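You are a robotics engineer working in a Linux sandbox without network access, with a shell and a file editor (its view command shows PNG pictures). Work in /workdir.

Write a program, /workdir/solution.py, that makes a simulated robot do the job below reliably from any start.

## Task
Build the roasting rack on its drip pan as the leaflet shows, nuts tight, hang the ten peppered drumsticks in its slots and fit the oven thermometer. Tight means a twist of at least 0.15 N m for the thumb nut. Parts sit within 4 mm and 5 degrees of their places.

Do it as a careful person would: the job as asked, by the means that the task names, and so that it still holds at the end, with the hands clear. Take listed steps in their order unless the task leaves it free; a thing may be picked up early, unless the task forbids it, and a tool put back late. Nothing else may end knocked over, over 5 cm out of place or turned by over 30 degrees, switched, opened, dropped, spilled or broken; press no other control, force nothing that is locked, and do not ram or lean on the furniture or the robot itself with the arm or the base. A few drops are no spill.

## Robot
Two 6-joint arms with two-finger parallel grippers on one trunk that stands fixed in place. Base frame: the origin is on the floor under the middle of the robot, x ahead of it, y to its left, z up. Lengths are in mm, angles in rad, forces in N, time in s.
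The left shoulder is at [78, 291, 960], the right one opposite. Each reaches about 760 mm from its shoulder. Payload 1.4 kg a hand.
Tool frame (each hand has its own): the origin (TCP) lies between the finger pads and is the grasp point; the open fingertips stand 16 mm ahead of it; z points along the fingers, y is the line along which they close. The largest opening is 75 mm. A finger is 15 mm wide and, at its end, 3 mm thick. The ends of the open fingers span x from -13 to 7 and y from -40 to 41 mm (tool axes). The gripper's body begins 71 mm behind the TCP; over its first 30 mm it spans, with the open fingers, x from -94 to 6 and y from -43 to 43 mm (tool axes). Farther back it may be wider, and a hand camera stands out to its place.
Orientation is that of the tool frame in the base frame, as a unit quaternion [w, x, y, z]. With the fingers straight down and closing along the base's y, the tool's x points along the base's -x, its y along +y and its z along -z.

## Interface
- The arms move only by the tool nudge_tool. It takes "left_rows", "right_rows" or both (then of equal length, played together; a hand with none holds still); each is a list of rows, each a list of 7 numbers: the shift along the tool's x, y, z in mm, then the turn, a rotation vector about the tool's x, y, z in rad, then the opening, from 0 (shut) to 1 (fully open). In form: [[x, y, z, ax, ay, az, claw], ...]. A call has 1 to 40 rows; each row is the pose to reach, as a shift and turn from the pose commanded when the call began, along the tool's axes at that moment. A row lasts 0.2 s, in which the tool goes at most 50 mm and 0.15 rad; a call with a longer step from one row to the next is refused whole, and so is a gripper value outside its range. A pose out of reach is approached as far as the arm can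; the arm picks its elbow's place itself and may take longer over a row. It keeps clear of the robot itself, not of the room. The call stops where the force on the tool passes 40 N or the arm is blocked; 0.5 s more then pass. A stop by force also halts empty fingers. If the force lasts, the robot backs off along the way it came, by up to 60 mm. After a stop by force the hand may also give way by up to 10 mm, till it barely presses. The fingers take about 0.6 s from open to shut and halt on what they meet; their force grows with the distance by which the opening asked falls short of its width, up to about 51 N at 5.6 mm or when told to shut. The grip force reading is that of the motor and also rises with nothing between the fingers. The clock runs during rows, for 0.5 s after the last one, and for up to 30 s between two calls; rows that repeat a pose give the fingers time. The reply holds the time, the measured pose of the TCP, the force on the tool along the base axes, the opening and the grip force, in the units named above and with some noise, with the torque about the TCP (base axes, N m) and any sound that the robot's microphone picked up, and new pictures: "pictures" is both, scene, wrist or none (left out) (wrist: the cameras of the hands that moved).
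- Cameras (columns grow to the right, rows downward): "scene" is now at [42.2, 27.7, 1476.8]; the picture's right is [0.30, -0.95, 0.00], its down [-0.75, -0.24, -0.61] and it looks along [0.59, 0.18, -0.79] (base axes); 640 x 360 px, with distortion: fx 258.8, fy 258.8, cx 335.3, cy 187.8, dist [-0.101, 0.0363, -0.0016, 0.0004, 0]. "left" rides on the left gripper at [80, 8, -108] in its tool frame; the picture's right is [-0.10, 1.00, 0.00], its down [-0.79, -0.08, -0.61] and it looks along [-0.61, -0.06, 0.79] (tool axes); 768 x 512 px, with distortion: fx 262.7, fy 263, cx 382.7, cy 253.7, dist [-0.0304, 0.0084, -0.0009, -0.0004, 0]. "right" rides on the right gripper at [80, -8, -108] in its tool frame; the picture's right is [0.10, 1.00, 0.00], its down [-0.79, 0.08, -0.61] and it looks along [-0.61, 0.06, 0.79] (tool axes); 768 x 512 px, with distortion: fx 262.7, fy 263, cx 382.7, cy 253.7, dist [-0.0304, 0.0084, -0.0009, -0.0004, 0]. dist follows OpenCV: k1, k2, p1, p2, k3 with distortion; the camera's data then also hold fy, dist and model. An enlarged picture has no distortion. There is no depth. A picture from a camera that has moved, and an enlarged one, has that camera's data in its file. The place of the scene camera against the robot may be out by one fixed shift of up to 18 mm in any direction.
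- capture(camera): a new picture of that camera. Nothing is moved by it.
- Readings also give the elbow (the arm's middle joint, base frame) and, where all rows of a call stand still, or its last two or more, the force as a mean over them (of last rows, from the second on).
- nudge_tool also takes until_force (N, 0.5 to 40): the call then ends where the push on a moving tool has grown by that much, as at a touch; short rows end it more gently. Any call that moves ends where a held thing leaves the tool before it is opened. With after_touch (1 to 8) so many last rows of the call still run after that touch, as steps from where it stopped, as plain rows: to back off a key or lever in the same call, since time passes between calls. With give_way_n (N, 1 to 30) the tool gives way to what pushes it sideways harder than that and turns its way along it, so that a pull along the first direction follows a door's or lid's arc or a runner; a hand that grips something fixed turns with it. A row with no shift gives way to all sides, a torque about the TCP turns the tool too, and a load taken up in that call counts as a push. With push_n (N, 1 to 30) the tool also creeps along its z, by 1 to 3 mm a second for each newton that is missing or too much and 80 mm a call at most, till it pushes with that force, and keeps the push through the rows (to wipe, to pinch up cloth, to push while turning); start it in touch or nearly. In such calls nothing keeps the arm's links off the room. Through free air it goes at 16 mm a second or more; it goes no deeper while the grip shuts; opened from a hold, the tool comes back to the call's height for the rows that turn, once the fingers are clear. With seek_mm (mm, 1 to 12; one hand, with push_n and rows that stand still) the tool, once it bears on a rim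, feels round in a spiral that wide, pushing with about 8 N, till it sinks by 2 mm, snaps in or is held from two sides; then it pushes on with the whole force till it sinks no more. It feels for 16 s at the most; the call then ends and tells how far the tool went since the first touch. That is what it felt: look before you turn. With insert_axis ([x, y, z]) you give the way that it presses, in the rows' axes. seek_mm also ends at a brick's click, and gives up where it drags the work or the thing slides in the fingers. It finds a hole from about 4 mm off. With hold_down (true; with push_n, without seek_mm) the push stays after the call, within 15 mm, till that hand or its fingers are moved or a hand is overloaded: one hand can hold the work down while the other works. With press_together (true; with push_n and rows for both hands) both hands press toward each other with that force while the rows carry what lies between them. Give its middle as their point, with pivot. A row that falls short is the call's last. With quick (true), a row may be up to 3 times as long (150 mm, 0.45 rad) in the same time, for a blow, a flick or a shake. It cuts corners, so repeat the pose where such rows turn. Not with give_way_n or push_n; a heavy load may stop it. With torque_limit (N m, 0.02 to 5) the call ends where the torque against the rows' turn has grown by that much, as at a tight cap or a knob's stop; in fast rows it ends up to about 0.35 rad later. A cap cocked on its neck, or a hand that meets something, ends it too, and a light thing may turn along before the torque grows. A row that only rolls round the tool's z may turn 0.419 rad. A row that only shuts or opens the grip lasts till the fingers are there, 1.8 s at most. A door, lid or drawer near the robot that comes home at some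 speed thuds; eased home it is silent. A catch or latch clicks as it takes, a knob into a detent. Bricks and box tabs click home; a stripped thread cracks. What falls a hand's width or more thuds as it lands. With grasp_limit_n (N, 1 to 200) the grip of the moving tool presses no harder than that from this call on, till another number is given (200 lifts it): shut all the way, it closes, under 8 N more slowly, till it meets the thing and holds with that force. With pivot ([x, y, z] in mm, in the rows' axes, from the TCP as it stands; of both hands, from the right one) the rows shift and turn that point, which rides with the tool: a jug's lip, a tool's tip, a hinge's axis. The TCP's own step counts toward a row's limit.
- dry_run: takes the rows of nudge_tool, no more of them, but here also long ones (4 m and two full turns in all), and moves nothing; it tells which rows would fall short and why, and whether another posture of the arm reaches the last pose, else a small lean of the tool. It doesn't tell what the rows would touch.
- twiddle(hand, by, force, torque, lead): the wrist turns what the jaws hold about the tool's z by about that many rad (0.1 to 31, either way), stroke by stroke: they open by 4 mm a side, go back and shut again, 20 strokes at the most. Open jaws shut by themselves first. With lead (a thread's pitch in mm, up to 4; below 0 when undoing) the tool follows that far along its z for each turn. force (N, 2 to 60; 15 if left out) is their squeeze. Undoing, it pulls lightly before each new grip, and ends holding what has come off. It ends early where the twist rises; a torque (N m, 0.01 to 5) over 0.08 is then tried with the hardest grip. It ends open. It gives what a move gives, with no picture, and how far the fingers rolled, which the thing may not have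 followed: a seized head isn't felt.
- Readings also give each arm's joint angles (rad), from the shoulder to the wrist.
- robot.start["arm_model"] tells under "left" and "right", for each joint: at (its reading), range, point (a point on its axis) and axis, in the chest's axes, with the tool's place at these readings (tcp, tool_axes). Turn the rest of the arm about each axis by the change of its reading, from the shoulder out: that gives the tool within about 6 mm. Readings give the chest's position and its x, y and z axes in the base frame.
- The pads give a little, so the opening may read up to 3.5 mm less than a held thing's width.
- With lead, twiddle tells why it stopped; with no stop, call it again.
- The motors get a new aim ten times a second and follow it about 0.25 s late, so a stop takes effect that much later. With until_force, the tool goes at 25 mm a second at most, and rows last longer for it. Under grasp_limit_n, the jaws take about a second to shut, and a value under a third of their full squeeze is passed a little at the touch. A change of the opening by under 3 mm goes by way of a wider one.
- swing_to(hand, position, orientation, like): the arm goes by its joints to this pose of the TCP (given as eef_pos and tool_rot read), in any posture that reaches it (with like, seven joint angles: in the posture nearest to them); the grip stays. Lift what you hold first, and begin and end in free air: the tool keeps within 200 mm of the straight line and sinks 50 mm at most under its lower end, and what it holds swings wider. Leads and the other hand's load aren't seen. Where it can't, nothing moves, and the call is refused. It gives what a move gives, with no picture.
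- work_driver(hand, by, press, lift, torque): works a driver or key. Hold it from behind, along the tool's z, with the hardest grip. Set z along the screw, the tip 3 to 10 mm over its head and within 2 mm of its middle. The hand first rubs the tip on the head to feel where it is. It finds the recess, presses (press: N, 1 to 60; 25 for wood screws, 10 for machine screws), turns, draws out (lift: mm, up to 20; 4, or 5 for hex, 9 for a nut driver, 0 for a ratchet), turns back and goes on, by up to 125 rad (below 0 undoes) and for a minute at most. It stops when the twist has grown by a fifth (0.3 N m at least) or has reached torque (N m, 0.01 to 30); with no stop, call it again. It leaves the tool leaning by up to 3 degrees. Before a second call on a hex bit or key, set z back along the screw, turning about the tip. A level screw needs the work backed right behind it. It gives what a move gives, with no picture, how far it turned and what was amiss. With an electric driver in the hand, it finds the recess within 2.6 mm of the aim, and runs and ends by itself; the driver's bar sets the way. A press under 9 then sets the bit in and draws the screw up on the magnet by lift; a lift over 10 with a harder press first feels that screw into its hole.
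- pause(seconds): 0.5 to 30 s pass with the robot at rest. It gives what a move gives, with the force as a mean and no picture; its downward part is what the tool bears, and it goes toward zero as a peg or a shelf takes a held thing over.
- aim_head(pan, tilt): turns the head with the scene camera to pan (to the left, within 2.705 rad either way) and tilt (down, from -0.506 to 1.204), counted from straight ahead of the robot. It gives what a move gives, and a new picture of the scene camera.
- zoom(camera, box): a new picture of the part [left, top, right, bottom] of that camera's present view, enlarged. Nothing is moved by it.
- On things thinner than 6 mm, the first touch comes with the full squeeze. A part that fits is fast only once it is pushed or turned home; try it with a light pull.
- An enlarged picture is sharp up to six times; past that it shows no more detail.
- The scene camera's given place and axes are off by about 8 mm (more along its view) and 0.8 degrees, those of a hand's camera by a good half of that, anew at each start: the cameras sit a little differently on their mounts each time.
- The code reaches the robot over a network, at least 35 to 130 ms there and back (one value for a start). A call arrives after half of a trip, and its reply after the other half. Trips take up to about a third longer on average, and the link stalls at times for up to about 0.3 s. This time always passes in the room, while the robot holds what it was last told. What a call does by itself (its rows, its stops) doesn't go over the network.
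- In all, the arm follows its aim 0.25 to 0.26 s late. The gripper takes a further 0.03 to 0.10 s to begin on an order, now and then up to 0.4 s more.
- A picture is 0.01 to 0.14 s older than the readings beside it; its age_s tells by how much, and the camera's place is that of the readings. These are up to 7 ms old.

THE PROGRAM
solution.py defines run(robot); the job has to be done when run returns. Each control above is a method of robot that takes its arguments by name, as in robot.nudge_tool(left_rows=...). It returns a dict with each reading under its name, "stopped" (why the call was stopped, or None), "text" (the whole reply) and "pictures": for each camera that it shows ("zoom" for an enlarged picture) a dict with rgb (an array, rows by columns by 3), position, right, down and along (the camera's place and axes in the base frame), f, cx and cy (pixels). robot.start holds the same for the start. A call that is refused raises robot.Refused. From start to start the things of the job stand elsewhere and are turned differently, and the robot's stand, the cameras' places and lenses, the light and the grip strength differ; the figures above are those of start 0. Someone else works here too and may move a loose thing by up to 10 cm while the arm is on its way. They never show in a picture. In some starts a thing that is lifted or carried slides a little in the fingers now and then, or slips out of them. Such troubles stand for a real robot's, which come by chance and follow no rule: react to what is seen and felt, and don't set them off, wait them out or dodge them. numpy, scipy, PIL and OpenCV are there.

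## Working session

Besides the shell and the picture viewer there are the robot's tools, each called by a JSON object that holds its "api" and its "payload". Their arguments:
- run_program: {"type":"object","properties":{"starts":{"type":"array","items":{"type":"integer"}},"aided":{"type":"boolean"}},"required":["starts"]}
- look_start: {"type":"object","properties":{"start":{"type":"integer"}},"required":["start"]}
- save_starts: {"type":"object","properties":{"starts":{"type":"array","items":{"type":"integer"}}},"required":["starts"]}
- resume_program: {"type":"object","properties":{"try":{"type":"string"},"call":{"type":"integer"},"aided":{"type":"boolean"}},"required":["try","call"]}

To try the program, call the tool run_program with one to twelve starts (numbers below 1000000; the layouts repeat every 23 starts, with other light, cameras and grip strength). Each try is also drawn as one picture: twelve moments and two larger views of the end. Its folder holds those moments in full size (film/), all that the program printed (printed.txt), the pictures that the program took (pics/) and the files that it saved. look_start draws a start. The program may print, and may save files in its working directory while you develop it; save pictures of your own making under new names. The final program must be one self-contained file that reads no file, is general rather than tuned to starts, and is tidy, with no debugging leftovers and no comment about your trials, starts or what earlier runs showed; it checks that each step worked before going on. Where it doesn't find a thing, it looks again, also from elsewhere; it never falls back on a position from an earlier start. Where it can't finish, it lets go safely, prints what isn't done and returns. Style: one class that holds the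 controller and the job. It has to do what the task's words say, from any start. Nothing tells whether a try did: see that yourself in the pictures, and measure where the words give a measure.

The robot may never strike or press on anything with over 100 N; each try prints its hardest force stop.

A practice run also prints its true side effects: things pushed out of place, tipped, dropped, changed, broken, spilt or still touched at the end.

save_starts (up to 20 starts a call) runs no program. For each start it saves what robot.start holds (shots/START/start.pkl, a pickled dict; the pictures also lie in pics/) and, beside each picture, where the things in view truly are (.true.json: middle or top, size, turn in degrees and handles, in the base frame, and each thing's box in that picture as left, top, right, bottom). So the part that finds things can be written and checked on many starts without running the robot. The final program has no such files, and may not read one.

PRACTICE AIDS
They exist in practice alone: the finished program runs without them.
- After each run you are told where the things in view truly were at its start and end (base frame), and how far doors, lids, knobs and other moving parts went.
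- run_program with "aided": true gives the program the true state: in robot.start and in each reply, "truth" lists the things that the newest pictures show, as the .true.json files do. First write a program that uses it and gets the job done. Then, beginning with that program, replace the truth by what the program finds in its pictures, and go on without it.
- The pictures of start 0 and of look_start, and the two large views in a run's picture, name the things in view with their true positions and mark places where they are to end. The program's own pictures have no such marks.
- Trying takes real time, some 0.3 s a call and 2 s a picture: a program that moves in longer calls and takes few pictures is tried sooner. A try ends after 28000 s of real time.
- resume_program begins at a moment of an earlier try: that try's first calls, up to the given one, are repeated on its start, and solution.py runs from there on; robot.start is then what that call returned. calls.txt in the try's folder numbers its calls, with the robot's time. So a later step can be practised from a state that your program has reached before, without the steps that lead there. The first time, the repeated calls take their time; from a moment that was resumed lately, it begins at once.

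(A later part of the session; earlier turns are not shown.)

```bash
cd /workdir/runs; for r in $(ls -d 020*); do echo "== $r $(head -1 $r/log.txt) $(tail -1 $r/log.txt)"; grep -E "RECOVER|CHECKPOINT|PAN |TIME UP|Traceback" $r/log.txt | sed -e "s/<run_path>.Trouble: //; s/'insist', 'fit_with_checkpoints', 'fit', 'fit', //; s/'//g" | cut -c1-150 | head -32; done
```

```text
== 020_start46 [0 0s] layout 0 [1787 3705s] END real 7135 cpu 535
[219 410s] CHECKPOINT plate 219
[766 1683s] CHECKPOINT nuts 766
[838 1818s] RECOVER a drumstick sits 4.1 mm off its place [hang_drumstick, confirm]
[916 1960s] RECOVER a drumstick sits 3.1 mm off its place [hang_drumstick, confirm]
[1021 2151s] RECOVER a drumstick sits 3.6 mm off its place [hang_drumstick, confirm]
[1099 2296s] PAN [-2.9  7.8] -2.62 total [-2.9  7.8] -2.62
[1099 2296s] RECOVER the pan has been pushed [hang_drumstick, confirm, rack_view, survey]
[1102 2299s] CHECKPOINT hung 1102
[1112 2338s] RECOVER the fingers shut to 0.0 mm on a thermometer [push_in, bring, pick_up, pick_up]
[1157 2458s] RECOVER no free way for the left arm [push_in, bring, set_down, travel, route, route]
[1175 2533s] RECOVER no free way for the left arm [push_in, bring, set_down, travel, route, route]
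[1339 2858s] RECOVER no drumstick is in sight [hang_drumstick, bring, next_move]
[1417 3005s] RECOVER no drumstick is in sight [hang_drumstick, bring, next_move]
[1491 3146s] RECOVER no drumstick is in sight [hang_drumstick, bring, next_move]
[1569 3289s] RECOVER no drumstick is in sight [hang_drumstick, bring, next_move]
[1645 3429s] RECOVER no drumstick is in sight [hang_drumstick, bring, next_move]
[1721 3570s] RECOVER no drumstick is in sight [hang_drumstick, bring, next_move]
[1787 3705s] TIME UP
== 020_start50 [0 0s] layout 4 [703 1564s] END real 3002 cpu 173
[249 442s] CHECKPOINT plate 249
[622 1360s] RECOVER the fingers miss a nut [tighten, run_down, run_down, check_nut_grip]
[637 1391s] RECOVER the fingers miss a nut [tighten, run_down, run_down, check_nut_grip]
[652 1421s] RECOVER the fingers miss a nut [tighten, run_down, run_down, check_nut_grip]
[684 1485s] RECOVER no free way for the right arm [push_in, bring, pick_up, pick_up, travel, route, route]
[686 1492s] RECOVER no free way for the right arm [push_in, bring, pick_up, pick_up, travel, route, route]
[688 1499s] RECOVER no free way for the right arm [push_in, bring, pick_up, pick_up, travel, route, route]
[690 1508s] RECOVER no free way for the right arm [push_in, bring, pick_up, pick_up, travel, route, route]
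[692 1514s] RECOVER no free way for the right arm [push_in, bring, pick_up, pick_up, travel, route, route]
[694 1522s] RECOVER no free way for the right arm [push_in, bring, pick_up, pick_up, travel, route, route]
[696 1532s] RECOVER no free way for the right arm [push_in, bring, pick_up, pick_up, travel, route, route]
[700 1556s] RECOVER the right arm was stopped: it cannot get there [push_in, bring, pick_up, pick_up, travel, follow, send]
== 020_start51 [0 0s] layout 5 [778 1380s] END real 2501 cpu 176
[131 261s] RECOVER a pose is out of the left arms reach [push_in, mate, glide, travel]
[241 476s] RECOVER a leg slipped out of the fingers [push_in, bring, pick_up, pick_up, check_grip]
[307 567s] RECOVER a leg is no longer where it was [push_in, bring, pick_up, pick_up, close_look, close_look]
[338 603s] RECOVER a leg is no longer where it was [push_in, bring, pick_up, pick_up, close_look, close_look]
[377 652s] RECOVER a leg is no longer where it was [push_in, bring, pick_up, pick_up, close_look, close_look]
[427 732s] PAN [ 0.5 38.3] 2.38 total [ 0.5 38.3] 2.38
[427 732s] RECOVER the pan has been pushed [find, look, look, survey]
[430 739s] PAN [ 1.9 -0.7] -0.56 total [ 2.4 37.7] 1.82
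[432 741s] PAN [-0.1 -5.9] -0.58 total [ 2.5 31.8] 1.25
[455 768s] PAN [ 1.  -1.6] -0.05 total [ 3.5 30.3] 1.20
[481 814s] PAN [ 1.5 -7.8] -0.38 total [ 5.1 22.4] 0.82
[481 814s] RECOVER the pan has been pushed [fit_plate, bring, pick_up, pick_up, close_look, close_look, look, look, survey]
[484 819s] PAN [-4.9 -8.4] -0.61 total [ 0.3 14. ] 0.22
[488 827s] PAN [  0.1 -12.5] -0.48 total [0.5 1.5] -0.26
[488 827s] RECOVER the pan has been pushed [fit_plate, bring, pick_up, pick_up, close_look, close_look, look, look, survey]
[572 970s] CHECKPOINT plate 572
[654 1125s] RECOVER the fingers miss a nut [tighten, run_down, run_down, check_nut_grip]
[671 1161s] RECOVER the fingers miss a nut [tighten, run_down, run_down, check_nut_grip]
[688 1196s] RECOVER the fingers miss a nut [tighten, run_down, run_down, check_nut_grip]
[705 1231s] RECOVER the fingers miss a nut [tighten, run_down, run_down, check_nut_grip]
[722 1266s] RECOVER the fingers miss a nut [tighten, run_down, run_down, check_nut_grip]
[738 1299s] RECOVER the fingers miss a nut [tighten, run_down, run_down, check_nut_grip]
[755 1334s] RECOVER the fingers miss a nut [tighten, run_down, run_down, check_nut_grip]
[772 1370s] RECOVER the fingers miss a nut [tighten, run_down, run_down, check_nut_grip]
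== 020_start53 [0 0s] layout 7 [1809 3469s] END real 6866 cpu 497
[203 366s] CHECKPOINT plate 203
[518 1170s] RECOVER no nut is within reach [push_in, bring, next_move, clearing_move]
[820 1726s] CHECKPOINT nuts 820
[823 1732s] RECOVER a drumstick is no longer where it was [hang_drumstick, bring, pick_up, pick_up, close_look, close_look]
[1059 2162s] PAN [-1.3 -0.5] -0.52 total [-1.3 -0.5] -0.52
[1071 2182s] PAN [-0.2  6.2] -1.57 total [-1.4  5.7] -2.09
[1075 2187s] RECOVER a drumstick is not in its place [hang_drumstick, confirm]
[1092 2196s] RECOVER no drumstick is within reach [hang_drumstick, bring, next_move, clearing_move]
[1142 2278s] RECOVER a drumstick sits 3.8 mm off its place [hang_drumstick, confirm]
[1154 2294s] RECOVER a drumstick sits 4.4 mm off its place [reclaim, reclaim, confirm]
[1184 2344s] RECOVER a drumstick sits 3.6 mm off its place [hang_drumstick, confirm]
[1201 2369s] PAN [-1.7 -0.6] -0.26 total [-3.1  5.2] -2.35
[1212 2385s] RECOVER no drumstick is within reach [hang_drumstick, bring, next_move, clearing_move]
[1246 2432s] PAN [-1.4  1.5] 0.09 total [-4.4  6.8] -2.26
[1321 2583s] RECOVER no drumstick is in sight [hang_drumstick, bring, next_move]
[1403 2735s] RECOVER no drumstick is in sight [hang_drumstick, bring, next_move]
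[1485 2883s] RECOVER no drumstick is in sight [hang_drumstick, bring, next_move]
[1563 3028s] RECOVER no drumstick is in sight [hang_drumstick, bring, next_move]
[1645 3173s] RECOVER no drumstick is in sight [hang_drumstick, bring, next_move]
[1723 3315s] RECOVER no drumstick is in sight [hang_drumstick, bring, next_move]
[1805 3462s] RECOVER no drumstick is in sight [hang_drumstick, bring, next_move]
== 020_start55 [0 0s] layout 9 [1641 3710s] END real 7444 cpu 765
[291 527s] CHECKPOINT plate 291
[302 559s] RECOVER a nut is no longer where it was [push_in, bring, pick_up, pick_up, close_look, close_look]
[866 1987s] CHECKPOINT nuts 866
[968 2178s] RECOVER a drumstick is no longer where it was [hang_drumstick, bring, pick_up, pick_up, close_look, close_look]
[993 2218s] RECOVER no free way for the right arm [hang_drumstick, glide, travel, route, route]
[1020 2266s] RECOVER no free way for the right arm [hang_drumstick, glide, travel, route, route]
[1048 2314s] RECOVER no free way for the right arm [hang_drumstick, glide, travel, route, route]
[1067 2354s] RECOVER no free way for the right arm [hang_drumstick, glide, travel, route, route]
[1217 2631s] RECOVER a drumstick sits 15.6 mm off its place [hang_drumstick, confirm]
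[1241 2673s] RECOVER no drumstick is within reach [hang_drumstick, bring, next_move, clearing_move]
[1332 2861s] RECOVER no drumstick is in sight [hang_drumstick, bring, next_move]
[1377 2940s] CHECKPOINT hung 1377
[1387 3005s] RECOVER a thermometer is no longer where it was [push_in, bring, pick_up, pick_up, close_look, close_look]
[1459 3166s] RECOVER a thermometer is no longer where it was [push_in, bring, pick_up, pick_up, close_look, close_look]
[1545 3443s] RECOVER a thermometer is no longer where it was [push_in, bring, pick_up, pick_up, close_look, close_look]
[1573 3522s] RECOVER a thermometer is no longer where it was [push_in, bring, pick_up, pick_up, close_look, close_look]
[1592 3583s] RECOVER a thermometer is no longer where it was [push_in, bring, pick_up, pick_up, close_look, close_look]
[1625 3684s] RECOVER a thermometer is no longer where it was [push_in, bring, pick_up, pick_up, close_look, close_look]
[1641 3710s] TIME UP
== 020_start56 [0 0s] layout 10 [802 1378s] END real 2543 cpu 291
[224 408s] RECOVER no leg is within reach [push_in, bring, next_move, clearing_move]
[237 412s] RECOVER no leg is within reach [push_in, bring, next_move, clearing_move]
[250 418s] RECOVER no leg is within reach [push_in, bring, next_move, clearing_move]
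[263 423s] RECOVER no leg is within reach [push_in, bring, next_move, clearing_move]
[294 467s] RECOVER a leg is no longer where it was [push_in, bring, pick_up, pick_up, close_look, close_look]
[313 484s] RECOVER a leg is no longer where it was [push_in, bring, pick_up, pick_up, close_look, close_look]
[389 647s] RECOVER no leg is in sight [push_in, bring, next_move]
[482 810s] RECOVER no leg is within reach [push_in, bring, next_move, clearing_move]
[546 956s] RECOVER no leg is in sight [push_in, bring, next_move]
[569 978s] RECOVER a leg is no longer where it was [push_in, bring, pick_up, pick_up, close_look, close_look]
[598 1008s] RECOVER a leg is no longer where it was [push_in, bring, pick_up, pick_up, close_look, close_look]
[633 1053s] RECOVER a leg is no longer where it was [push_in, bring, pick_up, pick_up, close_look, close_look]
[710 1214s] RECOVER no leg is in sight [push_in, bring, next_move]
[733 1238s] RECOVER a leg is no longer where it was [push_in, bring, pick_up, pick_up, close_look, close_look]
[798 1372s] RECOVER no leg is in sight [push_in, bring, next_move]
== 020_start58 [0 0s] layout 12 [244 318s] END real 781 cpu 93
[64 116s] PAN [-1.6  0.8] 1.30 total [-1.6  0.8] 1.30
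[67 118s] PAN [8.3 0.1] 0.51 total [6.8 1.1] 1.81
[67 118s] RECOVER the pan has been pushed [push_in, mate, check_hold, check_hold, look, look, look, look, survey]
[71 124s] PAN [-6.7 -1.8] -1.16 total [ 0.2 -1. ] 0.65
[96 156s] RECOVER a leg is no longer where it was [push_in, bring, pick_up, pick_up, close_look, close_look]
[120 187s] RECOVER the fingers shut to 0.0 mm on a leg [push_in, bring, pick_up, pick_up]
[141 208s] RECOVER a leg is no longer where it was [push_in, bring, pick_up, pick_up, close_look, close_look]
[165 230s] RECOVER a leg is no longer where it was [push_in, bring, pick_up, pick_up, close_look, close_look]
[184 247s] RECOVER a leg is no longer where it was [push_in, bring, pick_up, pick_up, close_look, close_look]
[198 254s] RECOVER no leg is within reach [push_in, bring, next_move, clearing_move]
[240 310s] RECOVER a leg is no longer where it was [push_in, bring, pick_up, pick_up, close_look, close_look]
== 020_start62 [0 0s] layout 16 [1354 2832s] END real 5839 cpu 437
[99 200s] RECOVER a pose is out of the right arms reach [push_in, mate, glide, travel]
[234 431s] CHECKPOINT plate 234
[737 1699s] RECOVER the fingers miss a nut [tighten, run_down, run_down, check_nut_grip]
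[753 1732s] RECOVER the fingers miss a nut [tighten, run_down, run_down, check_nut_grip]
[784 1794s] CHECKPOINT nuts 784
[892 1995s] RECOVER a drumstick is no longer where it was [hang_drumstick, bring, pick_up, pick_up, close_look, close_look]
[1080 2317s] RECOVER a drumstick sits 4.8 mm off its place [hang_drumstick, confirm]
[1103 2356s] RECOVER no drumstick is within reach [hang_drumstick, bring, next_move, clearing_move]
[1121 2375s] RECOVER a drumstick is no longer where it was [hang_drumstick, bring, pick_up, pick_up, close_look, close_look]
[1167 2442s] RECOVER a drumstick sits 3.4 mm off its place [hang_drumstick, confirm]
[1194 2492s] CHECKPOINT hung 1194
[1204 2537s] RECOVER the fingers shut to 0.0 mm on a thermometer [push_in, bring, pick_up, pick_up]
[1220 2549s] RECOVER no thermometer is within reach [push_in, bring, next_move, clearing_move]
[1233 2563s] RECOVER no thermometer is within reach [push_in, bring, next_move, clearing_move]
[1251 2616s] RECOVER a thermometer is no longer where it was [push_in, bring, pick_up, pick_up, close_look, close_look]
[1270 2668s] RECOVER no thermometer is within reach [push_in, bring, next_move, clearing_move]
[1288 2695s] RECOVER no thermometer is within reach [push_in, bring, next_move, clearing_move]
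[1309 2754s] RECOVER a thermometer is no longer where it was [push_in, bring, pick_up, pick_up, close_look, close_look]
[1350 2822s] RECOVER no thermometer is within reach [push_in, bring, next_move, clearing_move]
== 020_start63 [0 0s] layout 17 [1218 2445s] END real 5078 cpu 255
[226 386s] CHECKPOINT plate 226
[445 947s] PAN [-0.9 -1.7] -0.70 total [-0.9 -1.7] -0.70
[558 1246s] RECOVER the fingers miss a nut [tighten, run_down, run_down, check_nut_grip]
[564 1257s] PAN [-0.6 -0.2] -0.76 total [-1.5 -1.9] -1.45
[589 1307s] RECOVER the right arm was stopped: it cannot get there [push_in, bring, pick_up, pick_up, slide, follow, send]
[720 1584s] RECOVER no nut is within reach [push_in, bring, next_move, clearing_move]
[855 1821s] CHECKPOINT nuts 855
[1104 2276s] RECOVER a drumstick sits 3.2 mm off its place [hang_drumstick, confirm]
[1127 2315s] CHECKPOINT hung 1127
== 020_start64 [0 0s] layout 18 [1130 2280s] END real 4468 cpu 185
[7 13s] PAN [-0.5 -1.8] 0.24 total [-0.5 -1.8] 0.24
[231 410s] CHECKPOINT plate 231
[533 1183s] RECOVER the fingers miss a nut [tighten, run_down, run_down, check_nut_grip]
[678 1495s] RECOVER the fingers miss a nut [tighten, run_down, run_down, check_nut_grip]
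[711 1563s] CHECKPOINT nuts 711
[816 1760s] RECOVER a drumstick sits 2.9 mm off its place [hang_drumstick, confirm]
[952 1995s] RECOVER a drumstick sits 3.2 mm off its place [hang_drumstick, confirm]
[1028 2127s] CHECKPOINT hung 1028
== 020_start77 [0 0s] layout 8 [1492 2721s] END real 5523 cpu 264
[290 423s] CHECKPOINT plate 290
[763 1528s] RECOVER the fingers miss a nut [tighten, run_down, run_down, check_nut_grip]
[779 1560s] RECOVER the fingers miss a nut [tighten, run_down, run_down, check_nut_grip]
[796 1594s] RECOVER the fingers miss a nut [tighten, run_down, run_down, check_nut_grip]
[848 1709s] RECOVER no nut is within reach [push_in, bring, next_move, clearing_move]
[980 1973s] CHECKPOINT nuts 980
[1106 2200s] RECOVER a drumstick is not in its place [hang_drumstick, confirm]
[1236 2408s] RECOVER a drumstick sits 23.3 mm off its place [hang_drumstick, confirm]
[1260 2451s] RECOVER a drumstick sits 4.1 mm off its place [hang_drumstick, confirm]
[1291 2504s] RECOVER a drumstick is no longer where it was [hang_drumstick, bring, pick_up, pick_up, close_look, close_look]
[1321 2532s] RECOVER a drumstick is no longer where it was [hang_drumstick, bring, pick_up, pick_up, close_look, close_look]
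[1341 2545s] RECOVER no drumstick is within reach [hang_drumstick, bring, next_move, clearing_move]
[1375 2591s] RECOVER no drumstick is within reach [hang_drumstick, bring, next_move, clearing_move]
[1410 2635s] RECOVER no drumstick is within reach [hang_drumstick, bring, next_move, clearing_move]
[1436 2662s] RECOVER no drumstick is within reach [hang_drumstick, bring, next_move, clearing_move]
[1462 2687s] RECOVER no drumstick is within reach [hang_drumstick, bring, next_move, clearing_move]
[1488 2713s] RECOVER no drumstick is within reach [hang_drumstick, bring, next_move, clearing_move]
== 020_start88 [0 0s] layout 19 [1721 3271s] END real 6627 cpu 348
[108 216s] RECOVER a pose is out of the right arms reach [push_in, mate, glide, travel]
[232 431s] CHECKPOINT plate 232
[794 1826s] RECOVER the right arm was stopped: it cannot get there [tighten, test_stroke, test_stroke, go_round, go_round, follow, send]
[822 1883s] CHECKPOINT nuts 822
[868 1975s] PAN [ 1.9 -3.8] -1.38 total [ 1.9 -3.8] -1.38
[872 1981s] RECOVER a drumstick sits 2.8 mm off its place [hang_drumstick, confirm]
[956 2138s] RECOVER a drumstick sits 7.8 mm off its place [hang_drumstick, confirm]
[981 2182s] RECOVER a drumstick sits 3.4 mm off its place [hang_drumstick, confirm]
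[1008 2233s] RECOVER a drumstick is no longer where it was [hang_drumstick, bring, pick_up, pick_up, close_look, close_look]
[1036 2272s] RECOVER no free way for the right arm [hang_drumstick, glide, travel, route, route]
[1069 2326s] RECOVER no free way for the right arm [hang_drumstick, glide, travel, route, route]
[1247 2588s] PAN [-3.  -1.9] -0.25 total [-1.1 -5.6] -1.63
[1264 2605s] RECOVER a drumstick is no longer where it was [hang_drumstick, bring, pick_up, pick_up, close_look, close_look]
[1394 2813s] RECOVER a drumstick sits 3.6 mm off its place [hang_drumstick, confirm]
[1427 2873s] RECOVER a drumstick sits 4.2 mm off its place [hang_drumstick, confirm]
[1458 2928s] RECOVER a drumstick sits 4.1 mm off its place [hang_drumstick, confirm]
[1483 2971s] CHECKPOINT hung 1483
```

```bash
cd /workdir; ls; wc -l src/*; cat src/a_geo.py src/b_vis.py
```

```text
dev
pics
runs
shots
solution.py
src
start0
   285 src/a_geo.py
   196 src/b_vis.py
   422 src/c_parts.py
   291 src/d_arm.py
   246 src/e_look.py
   225 src/f_find.py
   406 src/g_handle.py
   131 src/h_job.py
     4 src/z_run.py
  2206 total
"""Builds the drumstick roaster: legs, plate, thumb nuts, drumsticks and thermometer.

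All places are kept in the site frame, which goes with the drip pan: its origin lies on the floor
under the pan's middle, x runs along the pan away from the robot and z points up.
Lengths are in mm, angles in rad.
Every hand picture is matched to the edges of the kit, which keeps a model of each arm's errors
up to date; moves are planned through that model against boxes that stand for the things around.
"""
from contextlib import suppress
from types import SimpleNamespace as Record

import cv2
import numpy as np
from scipy.sparse.csgraph import dijkstra
from scipy.spatial.transform import Rotation

DEG = np.pi / 180
UP = np.array([0., 0., 1.])
HANDS = ("left", "right")

# The arm: six joints, mirrored so that both arms share one set of equations.
MIRROR = {"left": -1, "right": 1}
SHOULDER = {"left": np.array([60., 300., 960.]), "right": np.array([60., -300., 960.])}
JOINT_AXES = (2, 1, 1, 1, 0, 2)
JOINT_OFFSETS = np.array([[0, 0, 0], [20, 0, 0], [0, 0, 264], [-60, 0, 245], [0, 0, 74], [0, 0, 0.]])
TOOL_OFFSET = np.array([44, 0, 166.3])
FOREARM, FOREARM_BEND = np.hypot(60, 245), np.arctan2(60, 245)
JOINT_LOW = np.array([-2.583, -1.535, FOREARM_BEND + 0.2, -1.535, -1.535, -2.059])
JOINT_HIGH = np.array([2.583, 2.059, 3.054, 1.535, 1.535, 2.059])
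LINK_MASSES = ((1, 1.47, (0, 0, 132)), (2, 0.98, (-30, 0, 122)), (3, 0.47, (0, 0, 37)),
               (4, 0.4, (0, 0, 20)), (5, 0.5, (5, 0, 85)))
FULL_OPENING, JAW_ROOM, REGRASP_COST = 75.0, 16.0, 1.5
CAMERA_PLACE, CAMERA_AXIS = np.array([80., 0, -108]), np.array([-0.61, 0, 0.79])

# The arm's errors, as (usual value, spread). Per joint, in degrees: offset, sag per N m, slack
# that gravity takes up, slack behind the motor, and a part that changes from pose to pose.
# Then the shift of the shoulder, and the shift and turn of the camera on its mount.
ERROR_PRIOR = np.hstack([
    np.array([[0, -0.7, 0.7, 0.7, 0, 0], [1.0, 0.8, 0.8, 2.5, 1.5, 2.5]]) * DEG,
    np.array([[0, 0.07, -0.05, 0.5, 1, 0], [0, 0.02, 0.15, 0.3, 1.5, 0]]) * DEG,
    np.array([[0, 0, 0, 0.12, 0.15, 0.6], [0, 0, 0, 0.1, 0.25, 0.5]]) * DEG,
    np.array([[-0.14, -0.07, -0.03, -0.03, -0.1, -0.07], [0.04, 0.04, 0.03, 0.03, 0.04, 0.04]]) * DEG,
    np.array([[0, 0, 0, 0, 0, 0], [0.07, 0.06, 0.08, 0.12, 0.15, 0.2]]) * DEG,
    [[0, 0, 0], [14, 12, 7]],
    [[0, 0, 0], [4, 4, 4]],
    np.array([[0, 0, 0], [0.5, 0.5, 0.5]]) * DEG])
PASSING, SHOULDER_SHIFT, MOUNT = slice(24, 30), slice(30, 33), slice(33, 39)

# Postures for measuring them: degrees aside from the pan, reach, height, and the lean, roll and tilt of the hand.
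VIEWPOINTS = np.array([[0, 330, 1010, 5, 0, 0], [25, 380, 990, 12, 55, 0], [-5, 330, 990, 5, -50, 0],
                       [15, 470, 985, 40, 10, 0], [30, 330, 980, 0, 20, 25], [0, 400, 985, 20, -10, -20]])
HEAD = np.array([20., 0, 1480])

# The kit.
TABLE_TOP, MAT_TOP, PAN_FLOOR, PAN_RIM, SOCKET_TOP = 740.0, 749.8, 754.0, 768.8, 779.1
MAT_HALF, PAN_HALF, PLATE_HALF = (170, 440), (166.5, 92.5), (158, 70)
CORNERS = np.array([[143., 45], [143, -45], [-143, 45], [-143, -45]])
HOLES = np.c_[CORNERS, np.zeros(4)]
LEG_HALF, LEG_LENGTH, STUD_LENGTH = 6.0, 150.0, 16.0
PLATE_THICKNESS, BOSS_RADIUS, BOSS_HEIGHT = 3.0, 12.0, 27.0
PLATE_TOP = PAN_FLOOR + LEG_LENGTH + PLATE_THICKNESS
SLOTS, SLOT_SEAT = np.array([108., 54, 0, -54, -108]), 44.5
KNUCKLE, STEM_LENGTH = 8.0, 68.0
THREAD_LENGTH, THREAD_PITCH, NUT_OPENING = 6.3, 1.0, 42.0
TABLE = (-210, -590), (350, 520)
MAT_COLOUR = np.array([1.61, 1, 0.96])

# Turning a nut: the squeeze that runs it down and slips once it is seated, the squeeze that tests it,
# and the twist, in N m over the arm's own friction, that it must resist then.
RUNNING_SQUEEZE, TESTING_SQUEEZE, TIGHT_TWIST = 18, 36, 0.22
# The squeeze under which a drumstick swings straight.
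LOOSE_SQUEEZE = 1.5
# The ground is taken to lie a little lower than it does, so that fingertips may brush it.
BRUSH, ATTEMPTS = 3.5, 8


def frame(origin=(0, 0, 0), axes=np.eye(3)):
    """Pose matrices from origins and axes, of which either may be a stack."""
    origin, axes = np.asarray(origin, float), np.asarray(axes, float)
    pose = np.zeros(np.broadcast_shapes(origin.shape[:-1], axes.shape[:-2]) + (4, 4))
    pose[..., :3, :3], pose[..., :3, 3], pose[..., 3, 3] = axes, origin, 1
    return pose


def inverse(pose):
    return np.linalg.inv(pose)


def placed(pose, points):
    return np.asarray(points, float) @ np.swapaxes(pose[..., :3, :3], -1, -2) + pose[..., None, :3, 3]


def turn(vector):
    vector = np.array(vector, float)
    return Rotation.from_rotvec(vector.reshape(-1, 3)).as_matrix().reshape(vector.shape + (3,))


def turn_of(axes):
    return Rotation.from_matrix(axes).as_rotvec()


def spin(axis, angle):
    """Turns about the x, y or z axis."""
    i, j = (axis + 1) % 3, (axis + 2) % 3
    axes = np.zeros(np.shape(angle) + (3, 3))
    axes[..., axis, axis] = 1
    axes[..., i, i] = axes[..., j, j] = np.cos(angle)
    axes[..., j, i], axes[..., i, j] = np.sin(angle), -np.sin(angle)
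    return axes


def shifted(pose, shift):
    return frame(pose[..., :3, 3] + shift, pose[..., :3, :3])


def nudged(pose, change):
    """The pose shifted, and turned about its own origin, along the outer axes."""
    return frame(pose[:3, 3] + change[:3], turn(change[3:6]) @ pose[:3, :3])


def difference(goal, pose):
    return np.r_[goal[:3, 3] - pose[:3, 3], turn_of(goal[:3, :3] @ pose[:3, :3].T)]


def between(start, goal, count):
    change = difference(goal, start)
    return np.array([nudged(start, change * k / count) for k in range(1, count + 1)])


def pointing(heading, lean):
    """Tool axes with level jaws: the fingers point down, leant forward along the heading."""
    return spin(2, heading) @ spin(1, np.pi - np.asarray(lean))


def heading_of(tool):
    return np.arctan2(-tool[0, 1], tool[1, 1])


def lean_of(tool):
    return np.arctan2(-tool[2, 0], -tool[2, 2])


def unit(vectors):
    return vectors / np.maximum(np.linalg.norm(vectors, axis=-1, keepdims=True), 1e-9)


def grid(*values):
    return [column.ravel() for column in np.meshgrid(*values, indexing="ij")]


def eased(count):
    """Shares of a way that is gone in about this many rows, with a gentle start and end."""
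    return np.r_[0.4, np.arange(1, count) + 0.2, count, count + 0.4] / (count + 0.4)


def over_pan(points):
    return (np.abs(points[..., :2]) < np.add(PAN_HALF, 15)).all(-1)


def link_frames(joints):
    """The frames of the six links and the tool, from the shoulder."""
    frames, pose = [], np.eye(4)
    for k in range(6):
        pose = pose @ frame(JOINT_OFFSETS[k], spin(JOINT_AXES[k], joints[..., k]))
        frames.append(pose)
    return frames + [pose @ frame(TOOL_OFFSET)]


def joints_for(tool):
    """The joint angles for tool poses given from the shoulder; NaN where out of reach."""
    wrist = tool[..., :3, 3] - tool[..., :3, :3] @ TOOL_OFFSET
    swing = np.arctan2(wrist[..., 1], wrist[..., 0])
    axes = spin(2, -swing) @ tool[..., :3, :3]
    pitch = (np.arctan2(axes[..., 0, 2], axes[..., 2, 2]) + np.pi / 4) % (2 * np.pi) - np.pi / 4
    out = np.hypot(wrist[..., 0], wrist[..., 1]) - 20 - 74 * np.sin(pitch)
    height = wrist[..., 2] - 74 * np.cos(pitch)
    cosine = (out ** 2 + height ** 2 - 264 ** 2 - FOREARM ** 2) / (2 * 264 * FOREARM)
    bend = np.arccos(np.where(np.abs(cosine) <= 1, cosine, np.nan))
    upper = np.arctan2(out, height) - np.arctan2(FOREARM * np.sin(bend), 264 + FOREARM * cosine)
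    elbow = bend + FOREARM_BEND
    return np.stack([swing, upper, elbow, pitch - upper - elbow, -np.arcsin(np.clip(axes[..., 1, 2], -1, 1)),
                     np.arctan2(axes[..., 1, 0], axes[..., 1, 1])], -1)


def joint_margin(joints):
    """How far the joints are from their ends; near full stretch, 100 mm of reach to spare count as 1 rad."""
    spare = 0.645 * ((joints[..., 2] - FOREARM_BEND) ** 2 - 0.04)
    return np.nan_to_num(np.minimum(np.minimum(joints - JOINT_LOW, JOINT_HIGH - joints).min(-1), spare), nan=-1)


def gravity_torques(joints, load):
    frames = link_frames(joints)
    torques = np.zeros(joints.shape)
    for link, mass, centre in LINK_MASSES + ((6, load, (0, 0, 0)),):
        centre = placed(frames[link], [centre])[..., 0, :]
        for k in range(min(link, 5) + 1):
            moment = np.cross(centre - frames[k][..., :3, 3], -9.81e-3 * mass * UP)
            torques[..., k] += (moment * frames[k][..., :3, JOINT_AXES[k]]).sum(-1)
    return torques


def friction_play(torques):
    """How far each joint trails its command while it moves."""
    return np.array([3, 4.5, 6, 8, 8, 7]) * 1e-3 + np.abs(torques) * np.array([0, 0.9, 0.9, 1.5, 0, 0]) * 1e-3


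def load_lead(joints, load):
    """How far a load pulls each joint from its command."""
    return (gravity_torques(joints, 0) - gravity_torques(joints, load)) / np.array([150, 150, 130, 80, 40, 40])


def balls_along(start, end, radius, count):
    return np.c_[np.linspace(start, end, count), np.full(count, radius)]


def gripper_balls(hand, opening):
    """Balls (x, y, z, radius) that fill the hand, in the tool frame."""
    balls = []
    for z, thickness, back, count in ((14, 3.4, -5, 3), (8, 4, -10, 3), (2, 5, -16, 4), (-5, 7, -22, 4),
                                      (-13, 9, -29, 4), (-22, 13, -37, 4), (-33, 18, -50, 4), (-52, 32, -92, 4)):
        radius = thickness / 2
        for y in (-opening / 2 - radius, opening / 2 + radius):
            balls.append(balls_along((6 - radius, y, z), (back + radius, y, z), radius, count))
    balls += [balls_along((-80, y, -84), (-8, y, -84), 17, 4) for y in (-30, 0, 30)]
    balls += [balls_along((-44, 0, -112), (-44, 0, -166), 32, 3), balls_along((-4, 0, -120), (64, 0, -120), 9, 6),
              [[85, -8 * MIRROR[hand], -116, 17]]]
    return np.vstack(balls)


ARM_BALLS = ((2, balls_along((-55, 0, 30), (-60, 0, 245), 42, 5)),
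             (3, np.array([[0, 0, 37, 38], [-58, 0, 74, 40], [-20, 0, 74, 36]])))


def box(pose, half, radius=0.0):
    """An obstacle: a box of these half sizes, swollen by a radius."""
    extent = np.abs(pose[:3, :3]) @ half + radius
    return Record(into=inverse(pose), half=np.array(half, float), radius=radius, low=pose[:3, 3] - extent, high=pose[:3, 3] + extent)


def corners_of(low, high):
    return np.array(grid(*zip(low, high)), float).T


def block(low, high, pose=np.eye(4)):
    low, high = np.array(low, float), np.array(high, float)
    return box(pose @ frame((low + high) / 2), (high - low) / 2)


def robot_boxes(chest):
    """The trunk and the neck, from a pose midway between the shoulders."""
    return [box(chest @ frame((-60, 0, -260)), (150, 380, 270)), box(chest @ frame((-60, 0, 240)), (90, 60, 400))]


def pan_boxes():
    x, y = PAN_HALF
    return ([block((-x, -y, TABLE_TOP), (x, y, PAN_FLOOR))]
            + [block((-x, side - 2, TABLE_TOP), (x, side + 2, PAN_RIM)) for side in (2 - y, y - 2)]
            + [block((end - 2, -y, TABLE_TOP), (end + 2, y, PAN_RIM)) for end in (2 - x, x - 2)])


def distances(points, boxes, most=75.0):
    """From each point, of a list or a stack of lists, to the nearest box."""
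    nearest = np.full(points.shape[:-1], most)
    lists = points.reshape(-1, *points.shape[-2:])
    low, high = lists.min(0, initial=1e4) - most, lists.max(0, initial=-1e4) + most
    for each in boxes:
        near = ((high > each.low) & (low < each.high)).all(1)
        if near.any():
            excess = np.abs(points[..., near, :] @ each.into[:3, :3].T + each.into[:3, 3]) - each.half
            outside, deepest = np.maximum(excess, 0), np.maximum(np.maximum(excess[..., 0], excess[..., 1]), excess[..., 2])
            gap = np.sqrt(np.einsum("...i,...i", outside, outside)) + np.minimum(deepest, 0) - each.radius
            nearest[..., near] = np.minimum(nearest[..., near], gap)
    return nearest


def in_sight(eye, points, boxes):
    """Which points no box hides from the eye."""
    if not len(boxes):
        return np.ones(len(points), bool)
    into, reach = np.array([each.into for each in boxes]), np.array([[each.half + each.radius] for each in boxes])
    start = placed(into, [eye])
    span = placed(into, points) - start + 1e-9
    first, second = (-reach - start) / span, (reach - start) / span
    enter, leave = np.minimum(first, second).max(2), np.maximum(first, second).min(2)
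    return ~((enter < leave) & (leave > 0) & (enter < 1 - 4 / np.linalg.norm(span, axis=2))).any(0)

# Edges are arrays of rows (x, y, z, and the edge's direction there).

def line_edges(start, end, count):
    start, end = np.array(start, float), np.array(end, float)
    along = (np.arange(count)[:, None] + 0.5) / count
    return np.hstack([start + (end - start) * along, np.tile((end - start) / np.linalg.norm(end - start), (count, 1))])


def polygon_edges(corners, z, step):
    corners = np.c_[corners, np.full(len(corners), z)]
    return np.vstack([line_edges(a, b, max(1, round(np.linalg.norm(b - a) / step)))
                      for a, b in zip(corners, np.roll(corners, -1, 0))])


def arc_edges(centre, radius, angles):
    outward = np.c_[np.cos(angles), np.sin(angles), np.zeros(len(angles))]
    return np.hstack([centre + radius * outward, np.cross(UP, outward)])


def ring_edges(centre, radius, count):
    return arc_edges(centre, radius, np.arange(count) * 2 * np.pi / count)


def rectangle_edges(centre, half, step, rounding=0):
    """The anticlockwise outline of a level rectangle."""
    edges = []
    for k in range(4):
        a, b = half if k % 2 == 0 else half[::-1]
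        side = [line_edges((a, rounding - b, 0), (a, b - rounding, 0), max(2, round(2 * (b - rounding) / step)))]
        if rounding:
            side.append(arc_edges((a - rounding, b - rounding, 0), rounding, np.array([15, 45, 75]) * DEG))
        edges.append(edges_at(frame(centre, spin(2, k * np.pi / 2)), np.vstack(side)))
    return np.vstack(edges)


def edges_at(pose, edges):
    return np.concatenate([placed(pose, edges[:, :3]), edges[:, 3:] @ np.swapaxes(pose[..., :3, :3], -1, -2)], -1)


def faces(eye, edges):
    """For an anticlockwise level outline: where the wall under it faces the eye."""
    return ((eye - edges[:, :3]) * np.cross(edges[:, 3:], UP)).sum(1) > 0


def plate_outline(step):
    """The plate's top face, with its middle at the origin."""
    side = [(-158, -70)]
    for x in SLOTS[::-1]:
        side += [(x - 13.5, -70), (x - 9, -62), (x - 9, -34), (x + 9, -34), (x + 9, -62), (x + 13.5, -70)]
    side = np.array(side + [(158, -70)])
    return polygon_edges(np.vstack([side, -side]), 0, step)


def camera_pose(picture):
    axes = np.array([picture["right"], picture["down"], picture["along"]], float).T
    return frame(picture["position"], Rotation.from_matrix(axes).as_matrix())


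def make_view(picture, pose, gains=1.0):
    """An undistorted picture with its camera, and a soft copy with these gains on its colours."""
    image, focal = np.ascontiguousarray(picture["rgb"]), picture["f"]
    centre = np.array([picture["cx"], picture["cy"]]) - 0.5
    if picture.get("dist") is not None:
        ideal = np.array([[focal, 0, centre[0]], [0, focal, centre[1]], [0, 0, 1]])
        lens = ideal.copy()
        lens[1, 1] = picture.get("fy", focal)
        image = cv2.undistort(image, lens, np.array(picture["dist"], float), None, ideal)
    return Record(image=image, soft=cv2.GaussianBlur(image * np.float32(gains), (0, 0), 0.8), focal=focal, centre=centre,
                  pose=pose, scale=max(1, focal / 263) ** 0.7, mask=np.zeros(image.shape[:2], np.uint8))


def project(view, points):
    local = (points - view.pose[:3, 3]) @ view.pose[:3, :3]
    return view.centre + view.focal * local[..., :2] / np.maximum(local[..., 2:], 1e-3)


def sample(image, pixels):
    flat = np.clip(pixels, -9, 9999).reshape(-1, 2).astype(np.float32)
    rows = np.resize(flat, (len(flat) // 1000 + 1, 1000, 2))
    values = cv2.remap(image, rows, None, cv2.INTER_LINEAR, borderMode=cv2.BORDER_REPLICATE)
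    return values.reshape((-1,) + image.shape[2:])[:len(flat)].reshape(pixels.shape[:-1] + image.shape[2:])


def in_view(view, pixels, border=3):
    height, width = view.image.shape[:2]
    inside = ((pixels > border) & (pixels < np.array([width, height]) - 1 - border)).all(-1)
    return inside if view.mask is None else inside & (sample(view.mask, pixels) == 0)


def project_edges(view, edges):
    """The pixels of edges, and unit normals that point to their right as seen in the picture."""
    pixels = project(view, edges[..., :3])
    along = project(view, edges[..., :3] + 0.3 * edges[..., 3:]) - pixels
    return pixels, unit(along)[..., ::-1] * [-1, 1]


def thinned(view, edges):
    """The edges in view, without those that crowd together in the picture."""
    pixels = project(view, edges[:, :3])
    first = np.unique(pixels // 5, axis=0, return_index=True)[1]
    return edges[first[in_view(Record(image=view.image, mask=None), pixels[first], -40)]]


def match_edges(view, edges, reach):
    """For each edge, the strongest step in colour within reach of it."""
    reach = np.ceil(reach * view.scale)
    pixels, normals = project_edges(view, edges)
    seen = in_view(view, pixels, reach + 2)
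    offsets = np.arange(-reach - 1, reach + 1.01, 0.5)
    across = pixels[:, None] + offsets[:, None] * normals[:, None]
    profile = sum(sample(view.soft, across + k * normals[:, None, ::-1] * [1, -1]) for k in (-1.5, 0, 1.5)) / 3
    steps, offsets = np.linalg.norm(profile[:, 2:] - profile[:, :-2], axis=2), offsets[1:-1]
    best = np.clip(np.argmax(steps * np.exp(-0.5 * (offsets / reach) ** 2), 1), 1, len(offsets) - 2)
    before, peak, after = (steps[np.arange(len(best)), best + k] for k in (-1, 0, 1))
    offset = offsets[best] + 0.5 * np.clip(0.5 * (before - after) / np.minimum(before - 2 * peak + after, -1e-6), -1, 1)
    return pixels + normals * offset[:, None], normals, seen, seen & (peak > 4) & (np.abs(offset) < reach - 0.5)


def fit_edges(views, shape, spread, reaches=(6, 3, 2), start=None):
    """Finds the parameters at which shape(parameters, view) lies on the edges in the views.

    The spread is that of the parameters about zero, as deviations or as a covariance."""
    spread = np.asarray(spread, float)
    covariance = spread if spread.ndim == 2 else np.diag(spread ** 2)
    prior, probes = np.linalg.inv(covariance), np.diag(np.sqrt(np.diag(covariance)) * 1e-3)
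    values = np.zeros(len(prior)) if start is None else np.array(start, float)
    for reach in reaches:
        matches = [match_edges(view, shape(values, view), reach) for view in views]

        def misses(at):
            return np.concatenate([((project(view, shape(at, view)[:, :3]) - pixels) * normals).sum(1)[found] / view.scale
                                   for view, (pixels, normals, _, found) in zip(views, matches)])

        miss = misses(values)
        slopes = np.array([(misses(values + probe) - miss) / probe.sum() for probe in probes]).T
        step = np.zeros(len(values))
        for width in np.geomspace(reach / 2, max(0.3, reach / 6), 6):
            weights = 1 / (1 + ((miss + slopes @ step) / width) ** 2) / (0.1 + len(miss) / 200)
            information = slopes.T @ (slopes * weights[:, None])
            step = -np.linalg.solve(information + prior, slopes.T @ (weights * miss) + prior @ values)
        values = values + step
    hits = int((np.abs(miss + slopes @ step) < 0.9).sum())
    return Record(values=values, covariance=np.linalg.inv(information + prior), hits=hits,
                  share=hits / max(1, sum(match[2].sum() for match in matches)))


def redness(view):
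    """A picture that is light on the mat, and dark on wood, which is more yellow, and on grey."""
    return 500 * np.clip(cv2.GaussianBlur(np.log(view.soft + 10) @ np.float32([1, -2, 1]), (0, 0), 1), 0.1, 0.3)[..., None]


def finger_edges(opening):
    """The outline of both fingers as the hand's camera sees it, in the tool frame."""
    edges = np.vstack([line_edges((6.3, 2.3, 15), (7, 7.4, -14.4), 10)[:-1], line_edges((7, 7.4, -14.4), (8.2, 23.5, -54.7), 12)[1:-3],
                       line_edges((7, 0.25, 14.8), (-5.6, -0.3, 16.2), 4), line_edges((-5.6, -0.3, 16.2), (-41, 1.2, -25), 14)[1:],
                       [[6.1, 1.8, 15.4, 0, 1, 0]]]) + [0, opening / 2, 0, 0, 0, 0]
    return np.vstack([edges, edges * [1, -1, 1, 1, -1, 1]])


def edge_field(image, blur):
    """Where a picture has steps in colour, and their direction as a doubled angle."""
    down, across = np.gradient(image, axis=(0, 1))
    strength = (down ** 2 + across ** 2).sum(2) + 64
    field = np.dstack([(across ** 2 - down ** 2).sum(2) / strength, 2 * (across * down).sum(2) / strength])
    return cv2.GaussianBlur(field, (0, 0), blur)


def edge_scores(view, field, edges):
    """For stacks of edges: how much of each stack lies along steps in colour."""
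    scores = []
    for part in np.array_split(edges, len(edges) // 2000 + 1):
        pixels, normals = project_edges(view, part)
        doubled = np.stack([normals[..., 0] ** 2 - normals[..., 1] ** 2, 2 * normals[..., 0] * normals[..., 1]], -1)
        scores.append(((sample(field, pixels) * doubled).sum(-1) * in_view(view, pixels)).mean(-1))
    return np.concatenate(scores)


def level_search(view, image, edges, stages):
    """The shift and turn on the level that lay some edges best on the steps in an image.

    A stage is: a step in place, a step in angle, how many steps are tried each way in x, y and angle, and a blur."""
    best = np.eye(4)
    for shift, angle, counts, blur in stages:
        x, y, yaw = grid(*(np.arange(-count, count + 1) for count in counts))
        poses = best @ frame(shift * np.c_[x, y, 0 * x], spin(2, angle * yaw))
        best = poses[np.argmax(edge_scores(view, edge_field(image, blur), edges_at(poses, edges)))]
    return best


def cover(mask, view, centres, radii):
    """Marks what these balls hide."""
    depths = (centres - view.pose[:3, 3]) @ view.pose[:3, 2]
    for pixel, radius in zip(project(view, centres[depths > 0]), (view.focal * radii / np.maximum(depths, 30))[depths > 0]):
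        cv2.circle(mask, tuple(int(v) for v in np.clip(pixel, -5000, 5000)), int(radius), 255, -1)
    return mask
```

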